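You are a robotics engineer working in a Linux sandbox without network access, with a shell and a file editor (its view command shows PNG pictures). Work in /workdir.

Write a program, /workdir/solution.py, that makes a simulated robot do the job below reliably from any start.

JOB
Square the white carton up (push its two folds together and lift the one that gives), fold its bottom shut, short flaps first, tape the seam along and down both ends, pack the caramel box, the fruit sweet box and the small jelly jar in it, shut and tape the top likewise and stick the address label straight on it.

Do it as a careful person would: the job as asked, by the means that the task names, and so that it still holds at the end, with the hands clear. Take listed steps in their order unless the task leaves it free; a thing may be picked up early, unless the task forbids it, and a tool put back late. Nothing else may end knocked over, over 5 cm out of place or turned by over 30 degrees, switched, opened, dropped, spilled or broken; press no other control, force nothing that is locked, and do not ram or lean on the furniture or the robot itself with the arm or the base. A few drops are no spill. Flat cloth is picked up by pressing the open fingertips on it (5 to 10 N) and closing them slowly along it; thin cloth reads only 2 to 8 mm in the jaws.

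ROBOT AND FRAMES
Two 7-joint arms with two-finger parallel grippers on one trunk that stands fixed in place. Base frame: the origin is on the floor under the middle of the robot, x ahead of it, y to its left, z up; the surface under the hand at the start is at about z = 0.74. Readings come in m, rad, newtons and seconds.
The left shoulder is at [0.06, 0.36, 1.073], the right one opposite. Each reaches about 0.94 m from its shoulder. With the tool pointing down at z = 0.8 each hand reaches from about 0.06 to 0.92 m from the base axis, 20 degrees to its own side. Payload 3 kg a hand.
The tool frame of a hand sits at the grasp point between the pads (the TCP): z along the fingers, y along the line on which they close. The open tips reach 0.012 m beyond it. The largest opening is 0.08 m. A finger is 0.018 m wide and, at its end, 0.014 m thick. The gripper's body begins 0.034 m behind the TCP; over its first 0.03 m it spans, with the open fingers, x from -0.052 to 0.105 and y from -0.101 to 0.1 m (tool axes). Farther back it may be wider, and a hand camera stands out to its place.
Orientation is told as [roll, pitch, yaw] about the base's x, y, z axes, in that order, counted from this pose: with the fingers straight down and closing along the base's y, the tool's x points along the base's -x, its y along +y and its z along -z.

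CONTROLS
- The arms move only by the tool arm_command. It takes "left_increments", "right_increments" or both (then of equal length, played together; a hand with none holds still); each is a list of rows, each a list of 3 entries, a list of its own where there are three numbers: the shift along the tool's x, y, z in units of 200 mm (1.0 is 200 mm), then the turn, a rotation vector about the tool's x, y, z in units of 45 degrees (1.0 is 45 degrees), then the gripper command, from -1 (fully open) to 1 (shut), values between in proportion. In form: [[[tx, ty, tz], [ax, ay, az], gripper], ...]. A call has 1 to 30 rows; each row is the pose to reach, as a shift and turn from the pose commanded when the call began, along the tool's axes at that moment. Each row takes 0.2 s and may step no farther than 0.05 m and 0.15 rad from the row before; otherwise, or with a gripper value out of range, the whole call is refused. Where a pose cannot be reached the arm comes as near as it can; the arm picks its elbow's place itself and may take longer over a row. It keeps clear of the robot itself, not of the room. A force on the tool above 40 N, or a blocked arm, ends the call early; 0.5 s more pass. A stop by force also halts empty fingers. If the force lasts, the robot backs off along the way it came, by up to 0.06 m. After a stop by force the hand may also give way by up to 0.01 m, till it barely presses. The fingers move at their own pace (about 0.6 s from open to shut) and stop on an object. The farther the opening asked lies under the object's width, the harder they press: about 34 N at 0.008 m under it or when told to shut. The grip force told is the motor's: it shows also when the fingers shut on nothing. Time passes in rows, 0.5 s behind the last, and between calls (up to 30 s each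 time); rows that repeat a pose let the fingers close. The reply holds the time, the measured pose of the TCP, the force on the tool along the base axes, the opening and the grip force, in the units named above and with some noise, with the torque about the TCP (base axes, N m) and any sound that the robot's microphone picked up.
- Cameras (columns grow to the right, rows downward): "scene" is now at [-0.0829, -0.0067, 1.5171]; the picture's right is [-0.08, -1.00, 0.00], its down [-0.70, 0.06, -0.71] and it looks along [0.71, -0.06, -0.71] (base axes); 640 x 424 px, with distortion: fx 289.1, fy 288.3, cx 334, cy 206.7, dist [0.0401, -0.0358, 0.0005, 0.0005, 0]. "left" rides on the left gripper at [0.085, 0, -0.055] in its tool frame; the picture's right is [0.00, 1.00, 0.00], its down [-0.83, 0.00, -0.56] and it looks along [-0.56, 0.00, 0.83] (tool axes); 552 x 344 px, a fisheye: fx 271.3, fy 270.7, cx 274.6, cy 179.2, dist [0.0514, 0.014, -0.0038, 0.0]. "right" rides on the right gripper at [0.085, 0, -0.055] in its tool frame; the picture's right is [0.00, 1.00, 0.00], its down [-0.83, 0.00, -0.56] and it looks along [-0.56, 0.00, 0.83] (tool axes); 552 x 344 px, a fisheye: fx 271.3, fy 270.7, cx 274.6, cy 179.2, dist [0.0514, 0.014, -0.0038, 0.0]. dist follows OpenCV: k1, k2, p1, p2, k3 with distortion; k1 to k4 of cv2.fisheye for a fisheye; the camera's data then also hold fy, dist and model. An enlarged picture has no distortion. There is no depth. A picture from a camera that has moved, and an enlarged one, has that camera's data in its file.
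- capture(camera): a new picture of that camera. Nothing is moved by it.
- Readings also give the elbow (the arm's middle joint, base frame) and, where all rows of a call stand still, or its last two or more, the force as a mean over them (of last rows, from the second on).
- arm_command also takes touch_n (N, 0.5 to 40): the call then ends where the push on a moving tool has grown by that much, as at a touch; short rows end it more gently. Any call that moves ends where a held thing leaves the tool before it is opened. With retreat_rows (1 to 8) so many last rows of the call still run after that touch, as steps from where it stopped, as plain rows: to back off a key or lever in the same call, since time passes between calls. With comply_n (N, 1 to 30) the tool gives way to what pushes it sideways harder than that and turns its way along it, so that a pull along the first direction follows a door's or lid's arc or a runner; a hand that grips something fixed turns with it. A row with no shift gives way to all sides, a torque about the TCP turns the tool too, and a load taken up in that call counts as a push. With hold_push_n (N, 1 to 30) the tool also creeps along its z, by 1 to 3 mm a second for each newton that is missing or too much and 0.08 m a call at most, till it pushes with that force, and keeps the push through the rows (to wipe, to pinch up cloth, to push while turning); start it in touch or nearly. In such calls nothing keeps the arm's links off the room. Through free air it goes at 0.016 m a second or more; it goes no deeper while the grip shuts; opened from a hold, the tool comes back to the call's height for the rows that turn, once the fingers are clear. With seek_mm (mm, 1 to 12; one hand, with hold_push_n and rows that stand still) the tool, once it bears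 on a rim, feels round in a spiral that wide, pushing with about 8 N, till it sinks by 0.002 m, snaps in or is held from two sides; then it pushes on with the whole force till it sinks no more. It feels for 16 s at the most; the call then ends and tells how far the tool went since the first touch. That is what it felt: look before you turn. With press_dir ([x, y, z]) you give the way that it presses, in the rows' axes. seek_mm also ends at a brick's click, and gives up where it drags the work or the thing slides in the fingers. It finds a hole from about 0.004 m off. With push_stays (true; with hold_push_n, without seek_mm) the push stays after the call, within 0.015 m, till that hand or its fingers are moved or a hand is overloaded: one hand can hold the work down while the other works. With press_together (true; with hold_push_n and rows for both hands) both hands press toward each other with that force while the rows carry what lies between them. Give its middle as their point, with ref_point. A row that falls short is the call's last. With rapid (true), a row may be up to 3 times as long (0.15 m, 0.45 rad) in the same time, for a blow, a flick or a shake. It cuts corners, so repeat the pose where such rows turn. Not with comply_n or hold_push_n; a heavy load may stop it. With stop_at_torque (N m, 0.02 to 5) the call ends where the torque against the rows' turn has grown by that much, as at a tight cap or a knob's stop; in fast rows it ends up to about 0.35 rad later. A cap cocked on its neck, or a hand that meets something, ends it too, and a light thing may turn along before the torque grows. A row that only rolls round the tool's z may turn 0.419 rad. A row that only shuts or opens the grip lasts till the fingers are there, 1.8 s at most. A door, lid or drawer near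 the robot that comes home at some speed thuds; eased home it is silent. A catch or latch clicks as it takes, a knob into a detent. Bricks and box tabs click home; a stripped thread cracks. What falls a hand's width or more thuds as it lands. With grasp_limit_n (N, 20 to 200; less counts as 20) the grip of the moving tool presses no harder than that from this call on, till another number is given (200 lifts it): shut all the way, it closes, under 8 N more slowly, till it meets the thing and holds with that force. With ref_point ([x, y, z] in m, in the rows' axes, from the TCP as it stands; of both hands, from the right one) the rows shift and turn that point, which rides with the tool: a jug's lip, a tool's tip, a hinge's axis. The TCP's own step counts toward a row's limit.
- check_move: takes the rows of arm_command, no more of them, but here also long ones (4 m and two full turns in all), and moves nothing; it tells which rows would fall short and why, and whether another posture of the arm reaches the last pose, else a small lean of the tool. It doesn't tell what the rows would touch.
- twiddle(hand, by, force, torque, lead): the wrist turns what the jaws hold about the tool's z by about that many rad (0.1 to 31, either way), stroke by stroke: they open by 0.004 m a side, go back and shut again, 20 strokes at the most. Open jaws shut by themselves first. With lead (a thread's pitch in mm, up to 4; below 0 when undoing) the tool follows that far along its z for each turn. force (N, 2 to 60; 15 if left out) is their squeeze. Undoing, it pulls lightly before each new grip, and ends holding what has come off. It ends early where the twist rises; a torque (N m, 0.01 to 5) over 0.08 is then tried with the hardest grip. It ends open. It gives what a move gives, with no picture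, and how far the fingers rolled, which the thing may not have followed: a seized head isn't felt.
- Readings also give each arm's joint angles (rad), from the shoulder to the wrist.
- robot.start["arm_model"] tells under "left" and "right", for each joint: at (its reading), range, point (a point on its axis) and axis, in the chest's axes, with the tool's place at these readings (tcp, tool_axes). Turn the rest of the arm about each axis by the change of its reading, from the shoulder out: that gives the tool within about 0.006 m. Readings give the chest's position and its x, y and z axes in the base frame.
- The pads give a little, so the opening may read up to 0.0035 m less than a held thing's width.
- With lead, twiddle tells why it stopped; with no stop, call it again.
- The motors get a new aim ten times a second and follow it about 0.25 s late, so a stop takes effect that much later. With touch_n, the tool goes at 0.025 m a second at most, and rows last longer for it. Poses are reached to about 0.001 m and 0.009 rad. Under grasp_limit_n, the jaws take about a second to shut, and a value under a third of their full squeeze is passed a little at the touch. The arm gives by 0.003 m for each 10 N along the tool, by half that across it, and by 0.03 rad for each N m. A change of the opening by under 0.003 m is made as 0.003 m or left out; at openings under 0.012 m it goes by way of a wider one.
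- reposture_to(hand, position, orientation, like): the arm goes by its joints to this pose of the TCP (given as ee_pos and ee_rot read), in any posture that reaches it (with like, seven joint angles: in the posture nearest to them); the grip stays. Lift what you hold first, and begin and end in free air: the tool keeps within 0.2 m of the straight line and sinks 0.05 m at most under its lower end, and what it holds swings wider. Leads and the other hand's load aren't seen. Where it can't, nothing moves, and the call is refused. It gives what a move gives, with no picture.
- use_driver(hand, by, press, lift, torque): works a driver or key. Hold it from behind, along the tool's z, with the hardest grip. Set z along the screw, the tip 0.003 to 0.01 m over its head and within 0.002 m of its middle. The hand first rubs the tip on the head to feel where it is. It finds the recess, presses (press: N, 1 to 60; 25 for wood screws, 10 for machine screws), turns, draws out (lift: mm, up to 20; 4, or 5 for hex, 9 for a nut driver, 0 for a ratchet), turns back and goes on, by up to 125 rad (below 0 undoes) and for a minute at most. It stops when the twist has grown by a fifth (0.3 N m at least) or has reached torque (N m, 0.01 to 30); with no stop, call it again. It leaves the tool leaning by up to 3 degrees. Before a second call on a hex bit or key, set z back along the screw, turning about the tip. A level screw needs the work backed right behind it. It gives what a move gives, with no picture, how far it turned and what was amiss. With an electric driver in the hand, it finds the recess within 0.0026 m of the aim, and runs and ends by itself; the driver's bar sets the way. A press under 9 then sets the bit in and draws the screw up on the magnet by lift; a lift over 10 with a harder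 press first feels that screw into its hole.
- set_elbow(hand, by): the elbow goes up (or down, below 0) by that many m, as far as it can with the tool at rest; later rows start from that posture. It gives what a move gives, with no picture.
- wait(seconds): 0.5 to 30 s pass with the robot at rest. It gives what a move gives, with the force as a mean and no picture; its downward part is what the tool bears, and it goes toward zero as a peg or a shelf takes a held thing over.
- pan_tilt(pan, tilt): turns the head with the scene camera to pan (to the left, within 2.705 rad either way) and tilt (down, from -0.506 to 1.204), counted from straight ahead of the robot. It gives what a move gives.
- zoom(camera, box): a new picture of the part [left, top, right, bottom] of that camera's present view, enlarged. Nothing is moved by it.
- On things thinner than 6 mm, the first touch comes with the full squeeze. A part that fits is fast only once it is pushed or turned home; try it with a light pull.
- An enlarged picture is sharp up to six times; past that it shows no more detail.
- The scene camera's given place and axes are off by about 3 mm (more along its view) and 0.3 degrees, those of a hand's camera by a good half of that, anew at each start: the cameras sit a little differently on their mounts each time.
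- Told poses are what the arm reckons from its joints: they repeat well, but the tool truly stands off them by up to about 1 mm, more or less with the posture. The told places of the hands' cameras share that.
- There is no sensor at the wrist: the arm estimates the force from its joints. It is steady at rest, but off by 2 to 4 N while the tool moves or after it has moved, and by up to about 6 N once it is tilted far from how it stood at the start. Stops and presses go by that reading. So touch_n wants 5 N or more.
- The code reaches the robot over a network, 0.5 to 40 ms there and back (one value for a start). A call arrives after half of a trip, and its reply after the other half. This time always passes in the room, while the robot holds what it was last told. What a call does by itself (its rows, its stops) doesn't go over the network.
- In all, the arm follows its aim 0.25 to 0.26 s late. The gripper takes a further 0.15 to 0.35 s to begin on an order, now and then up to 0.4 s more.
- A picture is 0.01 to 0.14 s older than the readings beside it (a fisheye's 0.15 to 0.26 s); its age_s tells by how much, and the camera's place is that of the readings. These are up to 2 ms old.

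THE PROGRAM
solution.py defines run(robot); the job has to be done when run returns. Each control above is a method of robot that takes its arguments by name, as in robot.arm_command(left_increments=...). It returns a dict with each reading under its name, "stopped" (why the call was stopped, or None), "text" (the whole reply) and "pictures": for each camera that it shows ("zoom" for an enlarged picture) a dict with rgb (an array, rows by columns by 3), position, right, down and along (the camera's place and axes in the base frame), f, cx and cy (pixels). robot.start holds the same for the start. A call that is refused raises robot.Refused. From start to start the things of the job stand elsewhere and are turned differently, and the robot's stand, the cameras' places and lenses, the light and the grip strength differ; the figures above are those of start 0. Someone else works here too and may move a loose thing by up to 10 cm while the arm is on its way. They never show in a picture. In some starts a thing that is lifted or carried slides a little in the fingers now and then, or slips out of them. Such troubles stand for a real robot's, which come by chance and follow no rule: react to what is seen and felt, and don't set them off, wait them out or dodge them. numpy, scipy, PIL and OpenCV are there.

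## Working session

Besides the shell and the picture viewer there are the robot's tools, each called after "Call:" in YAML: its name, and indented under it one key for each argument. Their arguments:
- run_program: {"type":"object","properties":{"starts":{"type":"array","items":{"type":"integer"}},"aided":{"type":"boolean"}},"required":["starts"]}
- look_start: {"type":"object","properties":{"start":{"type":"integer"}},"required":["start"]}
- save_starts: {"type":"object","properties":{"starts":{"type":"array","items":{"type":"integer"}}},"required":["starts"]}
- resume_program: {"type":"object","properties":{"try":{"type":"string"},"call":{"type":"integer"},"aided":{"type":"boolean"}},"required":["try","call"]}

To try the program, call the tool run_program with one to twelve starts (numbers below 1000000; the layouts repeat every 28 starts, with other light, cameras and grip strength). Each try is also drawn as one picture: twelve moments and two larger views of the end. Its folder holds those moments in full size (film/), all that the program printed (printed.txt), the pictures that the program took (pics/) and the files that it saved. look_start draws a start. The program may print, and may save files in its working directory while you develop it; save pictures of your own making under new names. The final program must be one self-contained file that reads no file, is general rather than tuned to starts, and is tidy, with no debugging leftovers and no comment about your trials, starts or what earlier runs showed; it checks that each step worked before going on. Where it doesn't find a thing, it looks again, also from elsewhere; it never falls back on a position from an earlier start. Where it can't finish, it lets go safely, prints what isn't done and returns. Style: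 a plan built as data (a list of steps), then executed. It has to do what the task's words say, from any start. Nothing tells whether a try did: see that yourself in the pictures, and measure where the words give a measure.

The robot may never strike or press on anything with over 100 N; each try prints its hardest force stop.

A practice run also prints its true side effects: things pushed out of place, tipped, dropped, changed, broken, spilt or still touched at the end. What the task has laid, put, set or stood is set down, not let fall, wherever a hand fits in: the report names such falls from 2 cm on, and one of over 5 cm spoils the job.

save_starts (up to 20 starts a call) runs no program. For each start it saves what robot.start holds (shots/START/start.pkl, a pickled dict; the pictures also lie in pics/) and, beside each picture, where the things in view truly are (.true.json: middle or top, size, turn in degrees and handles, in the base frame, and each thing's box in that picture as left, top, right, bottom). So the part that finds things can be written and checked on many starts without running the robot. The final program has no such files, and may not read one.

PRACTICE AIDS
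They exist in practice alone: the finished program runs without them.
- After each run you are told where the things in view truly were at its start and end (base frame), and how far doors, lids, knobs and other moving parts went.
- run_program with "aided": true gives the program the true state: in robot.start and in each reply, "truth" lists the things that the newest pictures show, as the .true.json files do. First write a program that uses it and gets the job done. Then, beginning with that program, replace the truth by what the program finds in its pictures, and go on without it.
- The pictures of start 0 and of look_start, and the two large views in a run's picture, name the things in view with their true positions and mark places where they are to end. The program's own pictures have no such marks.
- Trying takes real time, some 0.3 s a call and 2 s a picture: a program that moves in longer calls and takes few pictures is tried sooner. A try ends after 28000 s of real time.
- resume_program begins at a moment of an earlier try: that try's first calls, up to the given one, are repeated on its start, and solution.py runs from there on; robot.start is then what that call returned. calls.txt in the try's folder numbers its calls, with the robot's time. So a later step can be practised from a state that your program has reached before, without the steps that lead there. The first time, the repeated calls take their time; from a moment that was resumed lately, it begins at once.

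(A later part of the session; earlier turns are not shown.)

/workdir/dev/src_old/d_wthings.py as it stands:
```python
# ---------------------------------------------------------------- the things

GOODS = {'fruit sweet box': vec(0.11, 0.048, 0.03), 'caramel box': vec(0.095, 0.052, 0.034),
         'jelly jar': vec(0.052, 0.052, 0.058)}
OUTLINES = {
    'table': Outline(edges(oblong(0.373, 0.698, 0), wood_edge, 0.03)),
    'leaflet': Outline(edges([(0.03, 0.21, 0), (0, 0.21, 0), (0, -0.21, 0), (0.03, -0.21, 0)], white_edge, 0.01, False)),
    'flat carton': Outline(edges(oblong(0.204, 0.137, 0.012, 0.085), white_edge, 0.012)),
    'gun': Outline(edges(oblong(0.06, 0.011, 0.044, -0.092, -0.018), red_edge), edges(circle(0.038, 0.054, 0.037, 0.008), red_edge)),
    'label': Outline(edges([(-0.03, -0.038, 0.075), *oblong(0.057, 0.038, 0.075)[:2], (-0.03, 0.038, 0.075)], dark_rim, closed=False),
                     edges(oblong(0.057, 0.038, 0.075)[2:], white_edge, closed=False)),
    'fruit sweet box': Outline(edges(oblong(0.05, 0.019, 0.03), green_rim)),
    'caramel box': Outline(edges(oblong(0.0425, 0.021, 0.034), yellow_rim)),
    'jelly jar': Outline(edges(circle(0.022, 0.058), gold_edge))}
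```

```bash
cd /workdir; cat src/a_geom.py src/b_arm.py src/c_rig.py
```

```text
from collections import namedtuple
from itertools import islice, product

import cv2
import numpy as np
from scipy import ndimage
from scipy.optimize import least_squares
from scipy.spatial.transform import Rotation

# ---------------------------------------------------------------- geometry

X, Y, Z = np.eye(3)
TABLE = 0.74
HANDS = ('left', 'right')
SIDE = {'left': -1, 'right': 1}
DOWN = np.diag([-1.0, 1.0, -1.0])


class Failed(Exception):
    """A step did not work."""


def vec(*a):
    return np.array(a, float)


def sin(deg):
    return np.sin(np.radians(deg))


def cos(deg):
    return np.cos(np.radians(deg))


def norm(v):
    return np.linalg.norm(v, axis=-1)


def unit(v):
    return v / norm(v)[..., None]


def heading(v):
    return np.degrees(np.arctan2(v[1], v[0]))


def wrap(deg, period=360):
    return (deg + period / 2) % period - period / 2


def turn(axis, deg):
    return Rotation.from_rotvec(axis * np.radians(deg)).as_matrix()


def axes(z, x):
    """The frame with this z axis whose x axis is nearest to x."""
    z = unit(z)
    x = unit(x - z * (x @ z))
    return np.stack([x, np.cross(z, x), z], 1)


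def steps(a, b, size):
    return np.linspace(a, b, int(np.ceil(abs(b - a) / size)) + 1)


class Pose:
    """Place and axes of a thing, or of a tool with the opening of its jaws."""

    def __init__(self, p, R, opening=0.0):
        self.p, self.R, self.opening = np.array(p, float), R, opening

    def __add__(self, shift):
        return Pose(self.p + shift, self.R, self.opening)

    def __sub__(self, shift):
        return Pose(self.p - shift, self.R, self.opening)

    def __matmul__(self, inner):
        return Pose(self.p + self.R @ inner.p, self.R @ inner.R, inner.opening)

    def inverse(self):
        return Pose(-self.p @ self.R, self.R.T)

    def at(self, *local):
        return self.p + self.R @ vec(*local)

    def jaws(self, opening):
        return Pose(self.p, self.R, opening)

    def turned(self, R, about):
        return Pose(about + R @ (self.p - about), R @ self.R, self.opening)


def laid(x, y, yaw):
    return Pose((x, y, TABLE), turn(Z, yaw))


def place_of(pose):
    return vec(*pose.p[:2], heading(pose.R[:, 0]))


def between(poses, step=0.03, angle=0.12):
    """Evenly spaced poses through the given ones, without the first."""
    out = []
    for a, b in zip(poses, poses[1:]):
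        rv = Rotation.from_matrix(a.R.T @ b.R).as_rotvec()
        n = int(max(1, np.ceil(norm(b.p - a.p) / step), np.ceil(norm(rv) / angle)))
        for k in np.arange(1, n + 1) / n:
            out.append(Pose(a.p + (b.p - a.p) * k, a.R @ Rotation.from_rotvec(rv * k).as_matrix(), b.opening))
    return out


class Box:
    """A block in the room: middle, axes and half sizes."""

    def __init__(self, c, R, half):
        self.c, self.R, self.half = np.array(c, float), R, np.array(half, float)

    def at(self, *local):
        return self.c + self.R @ vec(*local)

    def distance(self, points):
        d = np.abs((points - self.c) @ self.R) - self.half
        return norm(np.maximum(d, 0)) + np.minimum(d.max(-1), 0)


# ---------------------------------------------------------------- arm model
# The links are those of the right arm; the left arm is its mirror image.

LINKS = [(0, 0, 0), (0, 0, -1), (0, 0.316, 1), (0.0825, 0, 1), (-0.0825, 0.384, -1), (0, 0, 1), (0.088, 0, 1)]
Q_LOW = vec(-2.862, -1.728, -2.862, 0.47, -2.862, -0.576, -3.648)
Q_HIGH = vec(2.862, 1.728, 2.862, 3.037, 2.862, 3.124, 2.077)
Q_SIGN = vec(1, 1, 1, -1, 1, -1, 1)
Q_ZERO = vec(0, 0, 0, 0, 0, np.pi, 0)
Q_EASY = vec(0.2, 0.3, 0.1, 1.9, 0.0, 1.1, -0.3)
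SHOULDER = vec(0.06, -0.36, 1.0732)
FLIP = {'left': vec(1, -1, 1), 'right': vec(1, 1, 1)}

# Balls that cover the arm: link, middle in its frame, radius.
ARM_BALLS = [(0, 0, 0, -0.25, 0.1), (0, 0, 0, -0.13, 0.075), (0, 0, -0.06, 0, 0.065), (0, 0, 0.06, 0, 0.065),
             (2, 0, 0, -0.2, 0.065), (2, 0, 0, -0.1, 0.06), (2, 0.08, 0.06, 0, 0.06), (3, 0, 0, 0.06, 0.06),
             (3, 0, 0, 0, 0.06), (3, -0.08, 0.08, 0, 0.06), (4, 0, 0, -0.22, 0.06), (4, 0, 0.045, -0.17, 0.05),
             (4, 0, 0.08, -0.11, 0.035), (4, 0, 0.09, -0.06, 0.035), (4, 0, 0.07, 0, 0.056), (5, 0, 0, 0, 0.052),
             (5, 0.045, 0.02, 0, 0.055), (5, 0.088, 0.035, 0, 0.048), (5, 0.088, -0.01, 0, 0.05),
             (6, 0, 0, 0.075, 0.046), (6, 0.04, 0.04, 0.08, 0.03)]
HAND_BALLS = np.array(
    [(x, y, z, 0.016) for y in np.linspace(-0.086, 0.086, 7)
     for x, z in ((-0.008, -0.05), (0.008, -0.05), (-0.016, -0.085), (0.016, -0.085))]
    + [(0.085, 0, -0.057, 0.021), (0.055, 0, -0.08, 0.012), (-0.04, 0, -0.055, 0.015), (-0.04, 0, -0.075, 0.015)])
FOOT = 4        # the first balls stand on the trunk
WRIST = 14      # the first ball of the wrist
FLANGE = 17     # the first ball that stays with the tool in any posture


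def chain(Q):
    """Origins and axes of the seven links and the tool, for each row of joint angles."""
    n = len(Q)
    p, R = np.tile(SHOULDER, (n, 1)), np.tile(np.eye(3), (n, 1, 1))
    ps, Rs = [], []
    for (a, d, s), t in zip(LINKS, (Q_ZERO + Q_SIGN * Q).T):
        x, y, z = R[..., 0], R[..., 1], R[..., 2]
        if s:
            y, z = s * z, -s * y
        c, sn = np.cos(t)[:, None], np.sin(t)[:, None]
        p, R = p + a * x + d * z, np.stack([c * x + sn * y, c * y - sn * x, z], -1)
        ps.append(p)
        Rs.append(R)
    return np.stack(ps + [p + 0.207 * R[..., 2]], 1), np.stack(Rs + [R * vec(-1, -1, 1)], 1)


def tool_pose(hand, q):
    p, R = chain(q[None])
    f = FLIP[hand]
    return Pose(p[0, 7] * f, R[0, 7] * np.outer(f, f))


def jacobian(p, R):
    z = R[:, :7, :, 2] * Q_SIGN[:, None]
    return np.concatenate([np.cross(z, p[:, 7:] - p[:, :7]), 0.3 * z], 2)


def slack(Q):
    return np.minimum(Q - Q_LOW, Q_HIGH - Q).min(-1)


def solve(hand, pose, Q, rounds=6):
    """From each row of Q, the nearest joint angles that reach the pose, and by how much they miss."""
    f = FLIP[hand]
    goal_p, goal_R = pose.p * f, pose.R * np.outer(f, f)
    for i in range(rounds + 1):
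        p, R = chain(Q)
        twist = Rotation.from_matrix(goal_R @ R[:, 7].transpose(0, 2, 1)).as_rotvec()
        error = np.hstack([goal_p - p[:, 7], 0.3 * twist])
        if i == rounds or norm(error).max() < 2e-4:
            return Q, norm(error)
        Jt = jacobian(p, R)
        for _ in range(2):
            dq = (Jt @ np.linalg.solve(Jt.transpose(0, 2, 1) @ Jt + 1e-4 * np.eye(6), error[..., None]))[..., 0]
            stuck = ((Q <= Q_LOW) & (dq < 0)) | ((Q >= Q_HIGH) & (dq > 0))
            if not stuck.any():
                break
            Jt = Jt * ~stuck[..., None]
        Q = np.clip(Q + dq / np.maximum(1, np.abs(dq).max(1, keepdims=True) / 0.5), Q_LOW, Q_HIGH)


def follow(hand, poses, Q):
    """Joint angles along the poses from each row of Q, and the worst miss of each."""
    track, worst = [], np.zeros(len(Q))
    for pose in poses:
        Q, miss = solve(hand, pose, Q, 4)
        track.append(Q)
        worst = np.maximum(worst, miss)
    return np.stack(track, 1), worst


def stances(hand, pose, seeds):
    """Closely spaced joint angles that all put the tool at this pose."""
    Q, miss = solve(hand, pose, seeds, 25)
    found = np.zeros((0, 7))
    for _ in range(12):
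        known = len(found)
        for q in Q[miss < 5e-4]:
            if (norm(found - q) > 0.14).all():
                found = np.vstack([found, q])
        if len(found) == known:
            break
        idle = 0.18 * np.linalg.svd(jacobian(*chain(found[known:])))[0][..., 6]
        Q, miss = solve(hand, pose, np.clip(np.vstack([found[known:] + idle, found[known:] - idle]), Q_LOW, Q_HIGH))
    return found


def body(hand, Q, extra=()):
    """Middles and radii of the balls that cover arm and hand, and of more that ride on the tool."""
    p, R = chain(Q)
    on_tool = np.vstack([HAND_BALLS, *extra])
    balls = np.vstack([ARM_BALLS, np.insert(on_tool, 0, 7, axis=1)])
    link = balls[:, 0].astype(int)
    return (p[:, link] + np.einsum('nkij,kj->nki', R[:, link], balls[:, 1:4])) * FLIP[hand], balls[:, 4]


def finger_balls(opening):
    return [(0, s * (opening / 2 + y), z, r) for s in (-1, 1) for y, z, r in ((0.007, 0.002, 0.011), (0.013, -0.02, 0.014))]


# ---------------------------------------------------------------- moving the robot

Way = namedtuple('Way', 'cost index track opening')


def other(hand):
    return HANDS[hand == 'left']


class Rig:
    """The robot, with what is known of the room round it."""

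    def __init__(self, robot):
        self.robot = robot
        self.reading = robot.wait(seconds=0.5)
        self.opening = {h: self.width(h) for h in HANDS}
        self.load = {h: [] for h in HANDS}
        self.views = {}
        self.room = {'table': [Box((1.0, 0, TABLE), np.eye(3), (0.62, 1.5, 0.1))],
                     'stand': [Box((-0.15, 0, 1.0), np.eye(3), (0.15, 0.13, 0.62)),
                               Box((0, 0, TABLE - 0.1), np.eye(3), (0.18, 0.6, 0.1))]}
        self.random = np.random.default_rng(0)
        self.seeds = np.clip(self.random.normal(Q_EASY, 1.0, (70, 7)), Q_LOW, Q_HIGH)

    def joints(self, hand):
        return np.array(self.reading[hand + '_joint angles'])

    def pose(self, hand):
        R = Rotation.from_euler('xyz', self.reading[hand + '_ee_rot']).as_matrix() @ DOWN
        return Pose(self.reading[hand + '_ee_pos'], R, self.opening[hand])

    def force(self, hand):
        return np.array(self.reading[hand + '_ft_force'])

    def width(self, hand):
        return self.reading[hand + '_grip_width']

    def play(self, paths, **options):
        """Runs the rows of one hand or both; tells whether they were stopped early."""
        count = max(map(len, paths.values()))
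        for first in range(0, count, 30):
            rows = {}
            for hand, path in paths.items():
                now = self.pose(hand)
                part = [path[min(i, len(path) - 1)] for i in range(first, min(count, first + 30))]
                rows[hand + '_increments'] = [
                    [(now.R.T @ (to.p - now.p) / 0.2).tolist(),
                     (Rotation.from_matrix(now.R.T @ to.R).as_rotvec(degrees=True) / 45).tolist(),
                     float(np.clip(1 - to.opening / 0.04, -1, 1))] for to in part]
                self.opening[hand] = part[-1].opening
            self.reading = self.robot.arm_command(**rows, **options)
            if self.reading['stopped']:
                return True
        return False

    def move(self, hand, *poses, step=0.02, **options):
        return self.play({hand: between([self.pose(hand), *poses], step)}, **options)

    def move_both(self, goals, step=0.02, **options):
        return self.play({h: between([self.pose(h), goals[h]], step) for h in goals}, **options)

    def retrace(self, paths, count):
        """Takes the hands back along their paths, by so many poses at most."""
        nearest = {hand: np.argmin([norm(pose.p - self.pose(hand).p) for pose in path]) for hand, path in paths.items()}
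        self.play({hand: between([self.pose(hand), *path[nearest[hand]::-1][1:count]]) for hand, path in paths.items()})

    def jaws(self, hand, opening, **options):
        if opening != self.opening[hand]:
            self.play({hand: [self.pose(hand).jaws(opening)]}, **options)

    def fitted(self, hand, path, way):
        """The path, shifted along this way so that it begins level with the hand."""
        return [pose + way * ((self.pose(hand).p - path[0].p) @ way) for pose in path]

    def press(self, hand, path, way, force, **options):
        """Follows the path while pushing this way with this force."""
        return self.play({hand: path}, hold_push_n=force, press_dir=(way @ self.pose(hand).R).tolist(), **options)

    def balls(self, hand, Q, opening=None):
        fingers = finger_balls(self.opening[hand] if opening is None else opening)
        return body(hand, Q, fingers + self.load[hand])

    def gaps(self, points, ignore=()):
        """How far each point is from the nearest thing in the room."""
        return np.min([box.distance(points) for name in self.room if name not in ignore for box in self.room[name]], 0)

    def clearance(self, hand, Q, ignore=(), opening=None):
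        """For each row of joint angles, the least gap between this arm and anything else."""
        middles, radii = self.balls(hand, Q, opening)
        near = norm(middles[:, WRIST:, None] - middles[:, None, :FOOT + 1])
        gaps = [(self.gaps(middles[:, FOOT:], ignore) - radii[FOOT:]).min(1),
                (near - radii[WRIST:, None] - radii[:FOOT + 1]).min((1, 2)) - 0.02]
        if 'arm' not in ignore:
            theirs, sizes = self.balls(other(hand), self.joints(other(hand))[None])
            gaps.append((norm(middles[:, :, None] - theirs) - radii[:, None] - sizes).min((1, 2)) - 0.01)
        return np.min(gaps, 0)

    def ways(self, hand, paths, ignore=(), dislike=0.0):
        """Postures in which the arm can follow one of the paths, best first; later paths are disliked by so much each."""
        found = []
        for index, path in enumerate(paths):
            if dislike and found and found[0].cost < dislike * index + 0.1:
                break
            Q = stances(hand, path[0], np.vstack([self.joints(hand), self.seeds]))
            if not len(Q):
                continue
            tracks, miss = follow(hand, path[:1] + between(path, 0.04, 0.15), Q)
            for track in tracks[miss < 1e-3]:
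                middles, radii = body(hand, track)
                arm = self.gaps(middles[:, FOOT:FLANGE]) - radii[FOOT:FLANGE]
                links = arm[:, :WRIST - FOOT].min()
                if links > 0.012 and arm.min() > 0 and self.clearance(hand, track, ignore, path[0].opening).min() > 0:
                    moves = norm(np.diff(track, axis=0))
                    cost = (0.1 * norm(track - Q_EASY).mean() + 0.05 * (moves.sum() + norm(track[0] - self.joints(hand)))
                            + np.maximum(0, moves - 0.4).sum() + 3 * max(0, 0.3 - slack(track).min())
                            + 10 * max(0, 0.07 - links, 0.03 - arm.min()) + dislike * index)
                    found.append(Way(cost, index, track, path[0].opening))
            found.sort(key=lambda way: way.cost)
        return found

    def pairs(self, paths, ignore=()):
        """Ways for the left and the right arm that keep clear of each other, best first."""
        sides = []
        for hand in HANDS:
            ways = self.ways(hand, paths[hand], ['arm', *ignore])
            ways = [way for index in range(len(paths[hand])) for way in [w for w in ways if w.index == index][:16:2]]
            sides.append([(way, *self.balls(hand, way.track[np.linspace(0, len(way.track) - 1, 20).astype(int)], way.opening))
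                          for way in ways])
        for (left, a, a_size), (right, b, b_size) in sorted(product(*sides), key=lambda pair: pair[0][0].cost + pair[1][0].cost):
            if (norm(a[:, :, None] - b[:, None]) - a_size[:, None] - b_size).min() > 0.012:
                yield left, right

    def route(self, hand, goal):
        """Joint angles by way of which the arm gets to the goal through free air."""
        start = self.joints(hand)
        ends = self.clearance(hand, np.array([start, goal])) - 0.002

        def free(a, b):
            Q = np.linspace(a, b, int(np.abs(b - a).max() / 0.04) + 2)
            need = np.minimum(ends[0] + 0.04 * norm(Q - start), ends[1] + 0.04 * norm(Q - goal))
            return (self.clearance(hand, Q) > np.minimum(0.03, need)).all()

        if free(start, goal):
            return [goal]
        trees = [[[start]], [[goal]]]
        for i in range(600):
            share = self.random.uniform(-0.2, 1.2)
            via = np.clip(self.random.normal(start + share * (goal - start), min(0.8, 0.15 + i / 200)), Q_LOW + 0.05, Q_HIGH - 0.05)
            if self.clearance(hand, via[None])[0] < 0.03:
                continue
            joined = []
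            for tree in trees:
                nearest = sorted(tree[1:], key=lambda branch: norm(branch[-1] - via))[:2]
                branch = next((b for b in tree[:1] + nearest if free(b[-1], via)), None)
                if branch:
                    tree.append(branch + [via])
                    joined.append(branch)
            if len(joined) == 2:
                return joined[0][1:] + [via] + joined[1][::-1]
        return None

    def swing(self, hand, goal):
        start = self.joints(hand)
        for q in np.linspace(start, goal, int(np.abs(goal - start)[:6].max() / 0.7) + 2)[1:]:
            to = tool_pose(hand, q)
            self.reading = self.robot.reposture_to(
                hand=hand, position=to.p.tolist(), like=q.tolist(),
                orientation=Rotation.from_matrix(to.R @ DOWN).as_euler('xyz').tolist())
            if self.reading['stopped']:
                raise Failed('the %s arm met something' % hand)

    def travel(self, hand, goal):
        """Takes the arm to these joint angles; tells whether it got there."""
        route = self.route(hand, goal)
        try:
            for q in route or []:
                self.swing(hand, q)
        except self.robot.Refused:
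            return False
        return bool(route)

    def approach(self, hand, paths, ignore=(), dislike=0.0):
        """Takes the hand to the beginning of the path that suits the arm best, and tells which one that is."""
        for way in self.ways(hand, paths, ignore, dislike)[:12:2]:
            if self.travel(hand, way.track[0]):
                self.jaws(hand, way.opening)
                return way.index
        raise Failed('the %s arm finds no way there' % hand)

    def approach_both(self, paths, ignore=()):
        """Takes each hand to the beginning of one of its paths, and gives these paths."""
        for pair in islice(self.pairs(paths, ignore), 0, 20, 5):
            ways = dict(zip(HANDS, pair))
            order = sorted(HANDS, key=lambda h: -self.clearance(h, ways[h].track[:1], ignore)[0])
            if self.clearance(order[0], ways[order[0]].track[:1], ignore)[0] < 0:
                self.park(order[1])
            if all(self.travel(hand, ways[hand].track[0]) for hand in order):
                chosen = {hand: paths[hand][ways[hand].index] for hand in HANDS}
                self.move_both({hand: chosen[hand][0] for hand in HANDS})
                return chosen
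        raise Failed('the arms find no way there together')

    def park(self, *hands):
        for hand in hands:
            rest = Pose((0.3, -SIDE[hand] * 0.52, 1.15), DOWN, self.opening[hand])
            if norm(self.pose(hand).p - rest.p) > 0.02:
                self.approach(hand, [[rest], [rest + Z * 0.1 + Y * SIDE[hand] * 0.1]], dislike=2)

    def view(self, camera, around=None):
        """A new picture; an enlarged one if points are given that it should show."""
        (a, a_size), (b, b_size) = (self.balls(hand, self.joints(hand)[None]) for hand in HANDS)
        parts = np.vstack([a[0], b[0]]), np.hstack([a_size, b_size])
        if around is None:
            self.views[camera] = View(self.robot.capture(camera=camera)['pictures'][camera], *parts)
            return self.views[camera]
        height, width, _ = self.views[camera].rgb.shape
        x, y = self.views[camera].pixels(np.array(around))
        box = np.clip([x.min(), y.min(), x.max(), y.max()], 0, [width, height] * 2).astype(int)
        return View(self.robot.zoom(camera=camera, box=box.tolist())['pictures']['zoom'], *parts)
```

```bash
cd /workdir; cat src/d_view.py src/d_wthings.py src/e_paths.py
```

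```text
# ---------------------------------------------------------------- pictures

class View:
    """A picture with its camera and the balls that cover the robot's own parts."""

    def __init__(self, picture, middles, radii):
        self.data = picture
        self.eye = np.array(picture['position'])
        self.R = np.array([picture['right'], picture['down'], picture['along']])
        self.rgb = np.asarray(picture['rgb'], np.float32)
        outside = norm(middles - self.eye) > radii + 0.01
        self.middles, self.radii = middles[outside] - self.eye, radii[outside]

    def pixels(self, points):
        local = (points - self.eye) @ self.R.T
        x, y = np.moveaxis(local[..., :2] / np.maximum(local[..., 2:], 1e-3), -1, 0)
        r2 = x * x + y * y + 1e-12
        k = self.data.get('dist')
        if self.data.get('model') == 'fisheye':
            t = np.arctan(np.sqrt(r2))
            x, y = np.array([x, y]) * t * np.polyval([*k[::-1], 1], t * t) / np.sqrt(r2)
        elif k is not None:
            scale = np.polyval([k[4], k[1], k[0], 1], np.minimum(r2, 2.2))
            x, y = (x * scale + 2 * k[2] * x * y + k[3] * (r2 + 2 * x * x),
                    y * scale + 2 * k[3] * x * y + k[2] * (r2 + 2 * y * y))
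        return self.data['cx'] + self.data['f'] * x, self.data['cy'] + self.data.get('fy', self.data['f']) * y

    def hidden(self, points):
        rays = (points - self.eye).astype(np.float32)
        far = norm(rays)
        hit = np.zeros(far.shape, bool)
        for middle, radius in zip(self.middles.astype(np.float32), self.radii):
            depth = rays @ middle / far
            hit |= (depth > np.sqrt(middle @ middle - radius ** 2)) & (depth < far)
        return hit

    def colours(self, points):
        """The colour in which each point shows; not a number outside the picture or behind the robot."""
        x, y = self.pixels(points)
        rgb = np.stack([ndimage.map_coordinates(self.rgb[..., i], [y, x], order=1, cval=np.nan) for i in range(3)], -1)
        rgb[self.hidden(points)] = np.nan
        return rgb


def plane(box, size):
    """A grid of points over the top of a box."""
    a, b = (np.arange(-h, h + size / 2, size) for h in box.half[:2])
    return box.at(0, 0, box.half[2]) + a[:, None, None] * box.R[:, 0] + b[:, None] * box.R[:, 1]


def ramp(value, low, high):
    return np.clip((value - low) / (high - low), 0, 1)


def tint(rgb, a, b):
    """How much stronger one channel is than another."""
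    return np.log((rgb[..., a] + 6) / (rgb[..., b] + 6))


# How well the colours inside and outside of an edge suit each kind of edge, from 0 to 1.

def any_edge(inside, outside):
    return ramp(norm(np.log((inside + 10) / (outside + 10))), 0.08, 0.45)


def white_edge(inside, outside):
    return ramp(np.log((inside[..., 2] + 10) / (outside[..., 2] + 10)), 0.05, 0.35) * ramp(tint(inside, 0, 2), 0.5, 0.3)


def yellow_rim(inside, outside):
    yellow = ramp(tint(outside, 1, 2) - tint(outside, 0, 1), 0.05, 0.3) * ramp(tint(outside, 0, 1) - tint(inside, 0, 1), 0, 0.06)
    return white_edge(inside, outside) * yellow


def green_rim(inside, outside):
    return white_edge(inside, outside) * ramp(tint(outside, 1, 0) - tint(inside, 1, 0), -0.02, 0.08)


def dark_rim(inside, outside):
    return ramp(np.log((inside[..., 0] + 10) / (outside[..., 0] + 10)), 0.2, 0.7) * ramp(tint(outside, 0, 2), 0.25, 0.05)


def red_edge(inside, outside):
    return ramp(tint(inside, 0, 1) - tint(outside, 0, 1), 0.05, 0.3) * ramp(tint(inside, 0, 1), 0.55, 0.8)


def gold_edge(inside, outside):
    gold = ramp(tint(inside, 1, 2) - tint(inside, 0, 1), 0.0, 0.2) * ramp(tint(inside, 0, 1), 0.5, 0.38)
    return any_edge(inside, outside) * np.maximum(gold, ramp(inside[..., 0], 205, 230))


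def wood_edge(inside, outside):
    return any_edge(inside, outside) * ramp(tint(inside, 0, 2), 0.1, 0.25)


class Outline:
    """Points on the edges of a thing, each with its way along the edge, its way outward and its kind of edge."""

    def __init__(self, *parts):
        self.points, self.along, self.out, self.kinds = (np.concatenate(column) for column in zip(*parts))

    def moved(self, pose):
        return Outline((self.points @ pose.R.T + pose.p, self.along @ pose.R.T, self.out @ pose.R.T, self.kinds))

    def outward(self, eye):
        """For each point, the way across the edge and out of the thing as it is seen from the eye."""
        across = unit(np.cross(self.along, self.points - eye))
        return across * np.sign((across * self.out).sum(1, keepdims=True))


class Panels:
    """The outline of white panels, each given by a corner and two sides."""

    def __init__(self, panels):
        self.panels = np.array(panels)
        corner, a, b = self.panels.transpose(1, 0, 2)
        starts, sides = np.vstack([corner, corner + b, corner, corner + a]), np.vstack([a, a, b, b])
        self.points = (starts[:, None] + np.linspace(0.1, 0.9, 8)[:, None] * sides[:, None]).reshape(-1, 3)
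        self.along = np.repeat(sides, 8, 0)
        self.kinds = [white_edge] * len(self.points)

    def covers(self, eye, points):
        corner, a, b = self.panels.transpose(1, 0, 2)
        depth, s, t = np.linalg.inv(np.stack([corner - eye, a, b], 2)).transpose(1, 0, 2) @ (points - eye).T
        return ((s > 0) & (s < depth) & (t > 0) & (t < depth)).any(0)[:, None]

    def outward(self, eye):
        """As for an outline, but nought where a panel lies on both sides of the edge."""
        across = unit(np.cross(self.along, self.points - eye))
        return across * (1.0 * self.covers(eye, self.points - 0.003 * across) - self.covers(eye, self.points + 0.003 * across))


def edges(corners, kind, spacing=0.008, closed=True):
    """Part of an outline: level edges that run anticlockwise."""
    corners = np.array(corners, float)
    points, along = [], []
    for a, b in zip(corners, np.roll(corners, -1, 0)[:None if closed else -1]):
        count = max(1, round(norm(b - a) / spacing))
        points += [a + (b - a) * (i + 0.5) / count for i in range(count)]
        along += [unit(b - a)] * count
    return points, along, np.cross(along, Z), [kind] * len(points)


def oblong(a, b, z, x=0.0, y=0.0):
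    return [(x + a, y - b, z), (x + a, y + b, z), (x - a, y + b, z), (x - a, y - b, z)]


def circle(radius, z, x=0.0, y=0.0):
    return [(x + radius * cos(a), y + radius * sin(a), z) for a in range(0, 360, 15)]


def spot(view, outline, area, yaws, cell=0.003, skip=()):
    """The best place (x, y, yaw) for an outline within an area, and how well it suits there."""
    margin = int(norm(outline.points[:, :2]).max() / cell) + 2
    level = TABLE + outline.points[:, 2].mean()
    grid = plane(Box((*area.c[:2], level), area.R, (*(area.half[:2] + margin * cell), 0)), cell)
    rgb = view.colours(grid)
    for box, level in product(skip, (0, 0.95)):
        height = box.c[2] + level * box.half[2]
        rgb[box.distance(view.eye + (grid - view.eye) * (height - view.eye[2]) / (grid[..., 2:] - view.eye[2])) < 0] = np.nan
    shifted = [cv2.warpAffine(rgb, np.float32([[1, 0, 1.2 * sin(a)], [0, 1, 1.2 * cos(a)]]), rgb.shape[1::-1])
               for a in range(0, 360, 30)]
    suits = {kind: [cv2.blur(cv2.dilate(np.nan_to_num(kind(shifted[k], shifted[k - 6])), np.ones((2, 2))), (2, 2), anchor=(0, 0))
                    for k in range(12)] for kind in set(outline.kinds)}
    rows, columns = np.array(grid.shape[:2]) - 2 * margin
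    best = (-1, None)
    for yaw in yaws:
        R = area.R.T @ turn(Z, yaw)
        total = np.zeros((rows, columns), np.float32)
        for point, out, kind in zip(outline.points @ R.T, outline.out @ R.T, outline.kinds):
            i, j = np.round(point[:2] / cell).astype(int) + margin
            total += suits[kind][round(heading(out) / 30)][i:i + rows, j:j + columns]
        i, j = np.unravel_index(total.argmax(), total.shape)
        if total[i, j] > best[0]:
            best = total[i, j], vec(*grid[i + margin, j + margin, :2], yaw)
    return best[1], best[0] / len(outline.points)


def hunt(view, model, guess):
    """The place (x, y, yaw) near the guess at which a model of panels suits best."""
    shifts = vec(*product(steps(-0.15, 0.15, 0.012), steps(-0.15, 0.15, 0.012), [0]))
    best = (-1, None)
    for yaw in guess[2] + steps(-48, 48, 6):
        panels = model(*guess[:2], yaw, *guess[3:])
        across = 0.008 * panels.outward(view.eye)
        rim = norm(across) > 0
        inside, outside = (view.colours(shifts[:, None] + (panels.points + side * across)[rim]) for side in (-1, 1))
        scores = np.nan_to_num(white_edge(inside, outside), nan=0.3).mean(1)
        if scores.max() > best[0]:
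            best = scores.max(), vec(*(guess[:2] + shifts[scores.argmax(), :2]), yaw)
    return best[1]


def fit(views, model, guess, doubt, reach=0.008):
    """The numbers that lay the model's outline on the edges in the views, and the share of it that is found."""
    values = guess = np.array(guess, float)
    for span in (reach, reach / 2, 0.003):
        outline, marks, seen = model(*values), [], 0
        for view in views:
            across = outline.outward(view.eye)
            pixel = np.median(norm(outline.points - view.eye)) / view.data['f']
            offsets = np.arange(-span - pixel, span + 1.01 * pixel, pixel / 4)
            rgb = view.colours(outline.points[:, None] + offsets[:, None] * across[:, None])
            inside, outside, offsets = rgb[:, :-8], rgb[:, 8:], offsets[4:-4]
            strength = norm(inside - outside)
            shown = np.isfinite(strength).all(1) & (norm(across) > 0)
            suits = np.array([kind(i, o) for kind, i, o in zip(outline.kinds, inside, outside)])
            strength = np.nan_to_num(strength * (ndimage.maximum_filter1d(np.nan_to_num(suits), 7) > 0.15))
            pick = (strength * np.exp(-0.5 * (offsets / span) ** 2)).argmax(1)
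            good = shown & (strength.max(1) > 8)
            marks.append((good, (outline.points + offsets[pick, None] * across)[good], across[good]))
            seen += shown.sum()

        def misses(values):
            points = model(*values).points
            return np.hstack([((points[good] - mark) * across).sum(1) / 0.0008 for good, mark, across in marks])

        values = least_squares(lambda v: np.hstack([misses(v), (v - guess) / doubt]), values, loss='cauchy', x_scale=doubt).x
    return values, (np.abs(misses(values)) < 2.5).sum() / max(seen, 0.4 * len(outline.points))


# ---------------------------------------------------------------- the things
# The carton's axes are u (along its long walls, to the right), w (level, away from the robot) and up.

LONG, WIDE, HIGH, FLAP, CARD = 0.12, 0.085, 0.053, 0.086, 0.0035    # half lengths of the walls; flap; thickness
FOLDS = (-0.122, 0.292)     # where the flat carton ends along u
CARAMEL, FRUIT, JAR = 'caramel box', 'fruit sweet box', 'jelly jar'
GOODS = {CARAMEL: vec(0.095, 0.052, 0.034), FRUIT: vec(0.11, 0.048, 0.03), JAR: vec(0.052, 0.052, 0.058)}


def block(x, y, z):
    """The box that spans these three ranges."""
    return Box(np.mean([x, y, z], 1), np.eye(3), np.ptp([x, y, z], axis=1) / 2)


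def goods_blocks(name):
    length, width, height = GOODS[name]
    return [block((-length / 2, length / 2), (-width / 2, width / 2), (0, height))]


# Each thing that lies on the table: its outline, the turns and the grid to search with, and the blocks that it fills.
Thing = namedtuple('Thing', 'outline yaws cell blocks')
THINGS = {
    'table': Thing(
        Outline(edges(oblong(0.373, 0.698, 0), wood_edge, 0.03)), range(-25, 26), 0.008,
        [block((-0.378, 0.4), (-0.7, 0.7), (-0.7, 0)), block((0.19, 0.4), (-0.7, 0.7), (0, 0.34)),
         block((0.4, 1), (-2, 2), (-0.7, 2)), block((-2, 1), (-2, -0.98), (-0.7, 2))]),
    'leaflet': Thing(
        Outline(edges([(0.03, 0.21, 0), (0, 0.21, 0), (0, -0.21, 0), (0.03, -0.21, 0)], white_edge, 0.01, False)),
        range(-44, 45, 2), 0.005, [block((0.033 * i, 0.2), (-0.21, 0.21), (0, 0.067 * (i + 1))) for i in range(4)]),
    'flat carton': Thing(
        Outline(edges(oblong(0.205, 0.138, 0.012, 0.085), white_edge, 0.012)), range(-140, -39, 2), 0.006,
        [block(FOLDS, (-0.139, 0.139), (0, 0.014))]),
    'tape gun': Thing(
        Outline(edges(oblong(0.06, 0.011, 0.044, -0.092, -0.018), red_edge), edges(circle(0.038, 0.054, 0.037, 0.008), red_edge)),
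        range(-75, 76, 3), 0.003,
        [block((-0.154, -0.017), (-0.031, -0.005), (0, 0.048)), block((-0.017, 0.091), (-0.05, 0.063), (0, 0.058)),
         block((0.091, 0.154), (-0.063, -0.01), (0, 0.058))]),
    'label': Thing(
        Outline(edges([(-0.03, -0.038, 0.075), *oblong(0.057, 0.038, 0.075)[:2], (-0.03, 0.038, 0.075)], dark_rim, closed=False),
                edges(oblong(0.057, 0.038, 0.075)[2:], white_edge, closed=False)),
        range(-76, 77, 4), 0.003,
        [block((-0.034, 0.086), (-0.061, 0.061), (0, 0.076)), block((-0.057, 0), (-0.038, 0.038), (0.07, 0.076))]),
    FRUIT: Thing(Outline(edges(oblong(0.05, 0.019, 0.03), green_rim)), range(0, 180, 5), 0.003, goods_blocks(FRUIT)),
    CARAMEL: Thing(Outline(edges(oblong(0.0425, 0.021, 0.034), yellow_rim)), range(0, 180, 5), 0.003, goods_blocks(CARAMEL)),
    JAR: Thing(Outline(edges(circle(0.022, 0.058), gold_edge)), [0], 0.003, goods_blocks(JAR))}


def placed(blocks, pose):
    return [Box(pose.at(*box.c), pose.R @ box.R, box.half) for box in blocks]


def prism(corner, a, b, c):
    """The six sides of a slanted block."""
    return [(corner + shift * k, p, q) for shift, p, q in ((a, b, c), (b, a, c), (c, a, b)) for k in (0, 1)]


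def lying_tube(x, y, yaw, angle):
    """The opened carton on its front wall, with the short walls at this angle to it."""
    pose = laid(x, y, yaw)
    u, w, _ = pose.R.T
    half = LONG + CARD / sin(angle)
    return Panels(prism(pose.at(-half, -HIGH - FLAP + 0.001, 0), 2 * half * u, 2 * (HIGH + FLAP - 0.001) * w,
                        2 * WIDE * (u * cos(angle) + Z * sin(angle)) + 2 * CARD * Z))


class Carton:
    """The carton as it stands: its place, its height when shut, and how far its upper flaps are folded."""

    def __init__(self, place, height, short=0.0, long=0.0):
        self.place, self.height, self.short, self.long = vec(*place), height, short, long
        self.pose = laid(*place) + Z * height
        self.at = self.pose.at
        self.u, self.w, _ = self.pose.R.T

    def panels(self, x, y, yaw, skew=0.0, *bends):
        """Its outline at another place, out of square by so much, and with each flap bent a little further."""
        top = laid(x, y, yaw) + Z * self.height
        u, w = top.R[:, 0], turn(Z, skew) @ top.R[:, 1]
        a, b = u * (LONG + CARD), w * (WIDE + CARD)
        panels = prism(top.p - a - b - Z * CARD / 2, 2 * a, 2 * b, Z * (CARD - self.height))
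        hinges = [(s * u, LONG, w * WIDE, 1.5, self.short) for s in (-1, 1)] + [(s * w, WIDE, u * LONG, 0.5, self.long) for s in (-1, 1)]
        for (out, reach, half, layers, angle), bend in zip(hinges, bends or [0] * 4):
            along = Z * cos(angle + bend) - out * sin(angle + bend)
            outside = out * cos(angle + bend) + Z * sin(angle + bend)
            panels.append((top.p + out * reach + (out / 2 + outside / 2 - Z * layers) * CARD - half, 2 * half, along * FLAP))
        return Panels(panels)

    def blocks(self):
        """Its walls and flaps, and its middle once the short flaps are down."""
        panels = self.panels(*self.place).panels
        return [Box(corner + (a + b) / 2, axes(np.cross(a, b), a), (norm(a) / 2, norm(b) / 2, 0))
                for corner, a, b in (panels if self.short else np.delete(panels, 4, 0))]


# ---------------------------------------------------------------- paths of the hands

TIP, TIP_HALF, TIP_THICK = 0.012, 0.0088, 0.014
GUN_GRIP = Pose((-0.041, -0.018, 0.029), axes(vec(sin(25), 0, -cos(25)), X), 0.045)
GUN_ROLLER = vec(0.141, -0.05, 0.029)
GUN_BALLS = [*((0.037 + 0.026 * cos(a), 0.008 + 0.026 * sin(a), 0.029, 0.034) for a in range(0, 360, 72)),
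             (0.125, -0.04, 0.029, 0.03), (-0.138, -0.018, 0.029, 0.02), (-0.1, -0.018, 0.029, 0.02)]
TAIL = 0.055    # how far the tape runs down each end


def leaning(toward, deg, camera):
    """Tool axes with the fingers down and the wrist leaning toward a level direction."""
    return axes(-Z * cos(deg) - toward * sin(deg), camera)


def tip_at(point, R, way, opening=0.0):
    """The hand whose fingertips, pressing this way, just touch the point."""
    return Pose(point - R @ vec(np.sign(R[:, 0] @ way) * TIP_HALF, 0, TIP), R, opening)


def backstop(flat, lean):
    """The left hand at the left fold of the flat carton."""
    u = flat.R[:, 0]
    return tip_at(flat.at(FOLDS[0] - 0.026, 0, 0), leaning(-u, lean, -u), -Z)


def lifted_fold(flat, angle):
    """The right hand at the right fold, with the short wall raised so far."""
    u = flat.R[:, 0]
    return tip_at(flat.at(LONG + 2 * WIDE * cos(angle), 0, CARD + 2 * WIDE * sin(angle)), leaning(u, 25, -u), -u)


def opening_paths(flat):
    before = lifted_fold(flat, 2.4) + flat.R[:, 0] * 0.012
    return {'left': [[backstop(flat, 8) + Z * 0.1, backstop(flat, 8) + Z * 0.003, backstop(flat, 21) + Z * 0.003]],
            'right': [[before + Z * 0.1, before + Z * 0.003, *(lifted_fold(flat, a) for a in steps(8, 104, 8))]]}


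def on_tube(flat, angle, toward):
    """The open hand on the upper wall of the lying carton."""
    out = turn(Z, toward) @ flat.R[:, 0]
    return tip_at(flat.at(0.095 + 2 * WIDE * cos(angle), 0, 2 * CARD + 2 * WIDE * sin(angle)), leaning(out, 10, out), -Z, 0.06)


def stand_up_path(flat, angle, goal, hand, slant):
    """Pinches the upper flap of the lying carton and stands the carton at the goal with that flap up."""
    u, w, _ = flat.R.T
    middle = flat.at(WIDE * cos(angle), 0, CARD + WIDE * sin(angle))
    pinch = Pose(flat.at(2 * WIDE * cos(angle), 0.02 - HIGH - FLAP, 1.5 * CARD + 2 * WIDE * sin(angle)),
                 turn(Z, SIDE[hand] * slant) @ axes(w, SIDE[hand] * u), 0.04)
    shift, swing = vec(*goal[:2], TABLE + HIGH + FLAP) - middle, wrap(goal[2] - heading(u))
    carry = [pinch.jaws(0).turned(turn(Z, swing * k) @ turn(u, -90 * k), middle) + shift * k + Z * (0.085 - 0.05 * k ** 4)
             for k in steps(0, 1, 0.04)]
    return [pinch - w * 0.06, pinch, *carry, carry[-1] - Z * 0.03]


def on_flap(hinge, out, angle, reach, R, corners):
    """The open hand with these corners of its fingertips on the outside of a flap that is folded so far."""
    along, normal = Z * cos(angle) - out * sin(angle), out * cos(angle) + Z * sin(angle)
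    corners = np.array(corners) @ R.T
    return Pose(hinge + along * (reach - corners.mean(0) @ along) + normal * (CARD / 2 - (corners @ normal).min()), R, 0.08)


def short_flap_path(carton, hand, camera):
    out = SIDE[hand] * carton.u
    R = leaning(out, 10, camera * carton.w)
    inward = -np.sign(R[:, 1] @ out)
    hinge = carton.at(SIDE[hand] * (LONG + CARD / 2), -camera * 0.026, -1.5 * CARD)
    arc = [on_flap(hinge, out, a, np.interp(a, [90, 130, 160], [0.05, 0.042, 0.034]), R,
                   [(0, inward * y, TIP) for y in (0.04, 0.04 + TIP_THICK)]) for a in steps(0, 180, 5)]
    return [arc[0] + out * 0.025] + arc


def short_flap_paths(carton):
    return {hand: [short_flap_path(carton, hand, camera) for camera in (1, -1)] for hand in HANDS}


def long_flap_path(carton, hand, lean, camera):
    out = -SIDE[hand] * carton.w
    R = leaning(out, lean, camera * out)
    arc = [on_flap(carton.at(0, 0, -CARD / 2) + out * (WIDE + CARD / 2), out, a, 0.047, R, [(x, 0, TIP) for x in (-TIP_HALF, TIP_HALF)])
           for a in steps(0, 92, 5)]
    return [arc[0] + out * 0.025] + arc


def long_flap_paths(carton):
    return {hand: [long_flap_path(carton, hand, *style) for style in ((0, 1), (15, 1), (30, 1), (45, -1))] for hand in HANDS}


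def straddle_path(carton):
    """The open left hand comes down on both long flaps."""
    hold = tip_at(carton.at(-0.08, 0, 0), leaning(-carton.u, 20, -carton.u), -Z, 0.08)
    return [hold + Z * 0.08, hold]


def steady_paths(carton):
    """The left hand comes down on the far edge of the top, beside the gun's way."""
    holds = [tip_at(carton.at(along, 0.068, 0), leaning(out, lean, camera * out), -Z, 0.03)
             for along, toward, lean, camera in ((-0.08, 0, 15, 1), (-0.08, 0, 35, 1), (-0.08, 0, 60, -1), (-0.08, 30, 60, -1),
                                                 (0.04, 0, 15, 1), (0.04, 30, 65, -1))
             for out in [turn(Z, toward) @ carton.w]]
    return [[hold + Z * 0.025, hold] for hold in holds]


def tape_legs(carton, grip):
    """The gun hand's way from the right wall over the seam to the left wall, in legs, each with the way in which it presses."""
    def gun(along, height, tilt):
        R = axes(-carton.w, carton.u * cos(tilt) - Z * sin(tilt))
        return Pose(carton.at(along, 0, height) - R @ GUN_ROLLER, R) @ grip.jaws(0)

    def bend(end, angles, tilt):
        return [gun(end * (LONG + 0.0005) + 0.0125 * cos(a), 0.0125 * sin(a) - 0.003, tilt) for a in angles]

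    wall, top, u = LONG + 0.013, 0.0095, carton.u
    return [([gun(wall + 0.03, -TAIL, 115), gun(wall + 0.003, -TAIL, 115)], None),
            ([gun(wall, -TAIL, 115), gun(wall, -0.006, 115)], -u),
            (bend(1, range(0, 91, 10), 115), None),
            ([gun(LONG, top, 115), gun(0.04, top, 115)], -Z),
            ([*(gun(0.04 - 0.13 * k, top, 115 - 80 * k) for k in steps(0, 1, 0.034)), gun(0.004 - LONG, top, 35)], -Z),
            (bend(-1, range(90, 181, 10), 35), None),
            ([gun(-wall, -0.003, 35), gun(-wall, -TAIL, 35)], u),
            ([gun(-wall, -TAIL, tilt) for tilt in steps(35, 60, 2)], u),
            ([gun(-wall - 0.035, -TAIL, 60)], None)]


def flip_keys(carton, out):
    """The middle of the grip on the short wall that faces this way, and gap, rise, slant and roll through a flip."""
    wall = carton.pose.p - Z * (CARD / 2 + HIGH + 0.014) + out * (LONG + CARD)
    up, down = TABLE + 0.18 - wall[2], TABLE + CARD / 2 + HIGH + 0.014 - wall[2]
    return wall, ([(0.025, 0, 18, 0)] + [(0, up * k, 18 * (1 - k), 0) for k in steps(0, 1, 0.125)]
                  + [(0, up, 0, roll) for roll in steps(5, 180, 5)]
                  + [(0, up + (down - up) * k, 25 * k, 180) for k in steps(0.1, 1, 0.1)] + [(0.03, down, 25, 180)])


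def driver_path(carton, sense):
    """The open left hand, which turns the carton over."""
    wall, keys = flip_keys(carton, -carton.u)
    level = Pose(wall - carton.u * TIP, axes(carton.u, -Z), 0.08)
    return [level.turned(turn(carton.u, sense * roll), wall).turned(turn(carton.w, slant), wall + Z * TIP_HALF)
            - carton.u * gap + Z * rise for gap, rise, slant, roll in keys]


def pivot_path(carton, swing):
    """The shut right hand, on one corner of whose fingers the carton turns."""
    u = carton.u
    wall, keys = flip_keys(carton, u)
    R = turn(u, swing) @ turn(Z, -8) @ leaning(u, 43, u)
    pivot = tip_at(wall + Z * 0.009, R, -u) + R[:, 1] * np.sign(R[:, 1] @ u) * TIP_THICK
    return [pivot + u * gap + Z * rise for gap, rise, _, _ in keys]


def flip_paths(carton):
    return {'left': [driver_path(carton, sense) for sense in (1, -1)], 'right': [pivot_path(carton, swing) for swing in (0, 20, 35)]}


def goods_grip(name, pitch=0, roll=0, offset=0.0, play=0.02):
    _, width, height = GOODS[name]
    return Pose((offset, 0, height - (0.005 if name == JAR else 0.002)), turn(X, roll) @ turn(Y, pitch) @ DOWN, width + play)


# Where each of the goods goes on the carton's floor, how far it is tilted on the way so that the hand fits in, and its grip.
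Berth = namedtuple('Berth', 'place tilt detour grip')
BERTHS = {CARAMEL: Berth((0.029, 0.035, 90), -11, 0, goods_grip(CARAMEL, offset=-0.008)),
          FRUIT: Berth((-0.033, -0.026, -90), 20, -0.006, goods_grip(FRUIT)),
          JAR: Berth((0.02, -0.046, -90), -9, 0.006, goods_grip(JAR, pitch=-22))}


def packing_path(carton, name, grip):
    place, tilt, detour, _ = BERTHS[name]
    rest = laid(*carton.place) @ Pose((*place[:2], 2 * CARD), turn(Z, place[2]))
    goal = (rest @ grip.jaws(0)).turned(turn(carton.w, tilt), rest.p + carton.u * np.sign(tilt) * GOODS[name][1] / 2)
    entry, aside = goal + carton.u * detour, -0.012 * rest.R[:, 0]
    return [entry + aside + Z * 0.24, entry + aside + Z * 0.17, entry + Z * 0.15, entry + Z * 0.008, goal + Z * 0.007, goal]


def pinch_path(label, side):
    """The open fingers go round the free end of the label and lift it; shut, they draw it off the feeder."""
    pinch = label @ Pose((-0.048, 0, 0.077), axes(vec(cos(35), 0, -sin(35)), side * Y), 0.03)
    return [pinch + label.R @ vec(x, 0, z) for x, z in ((-0.06, 0.11), (-0.04, 0.01), (0, 0), (0.004, 0.016), (-0.06, 0.11))]


def label_path(goal, side):
    """Lays the label, far end first, so that its middle comes to lie at the goal."""
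    def down(angle):
        return vec(cos(angle), 0, -sin(angle))

    lay = [goal @ Pose(0.063 * X - 0.038 * (down(far) + down(middle)) - 0.029 * down(near), axes(down(near), side * Y))
           for far, middle, near in ((53, 48, 35), (25, 48, 45), (0, 40, 52), (0, 20, 58), (0, 4, 62))]
    return [lay[0] + Z * 0.05, *lay, lay[-1] - lay[-1].R[:, 2] * 0.05 - goal.R[:, 0] * 0.025]
```

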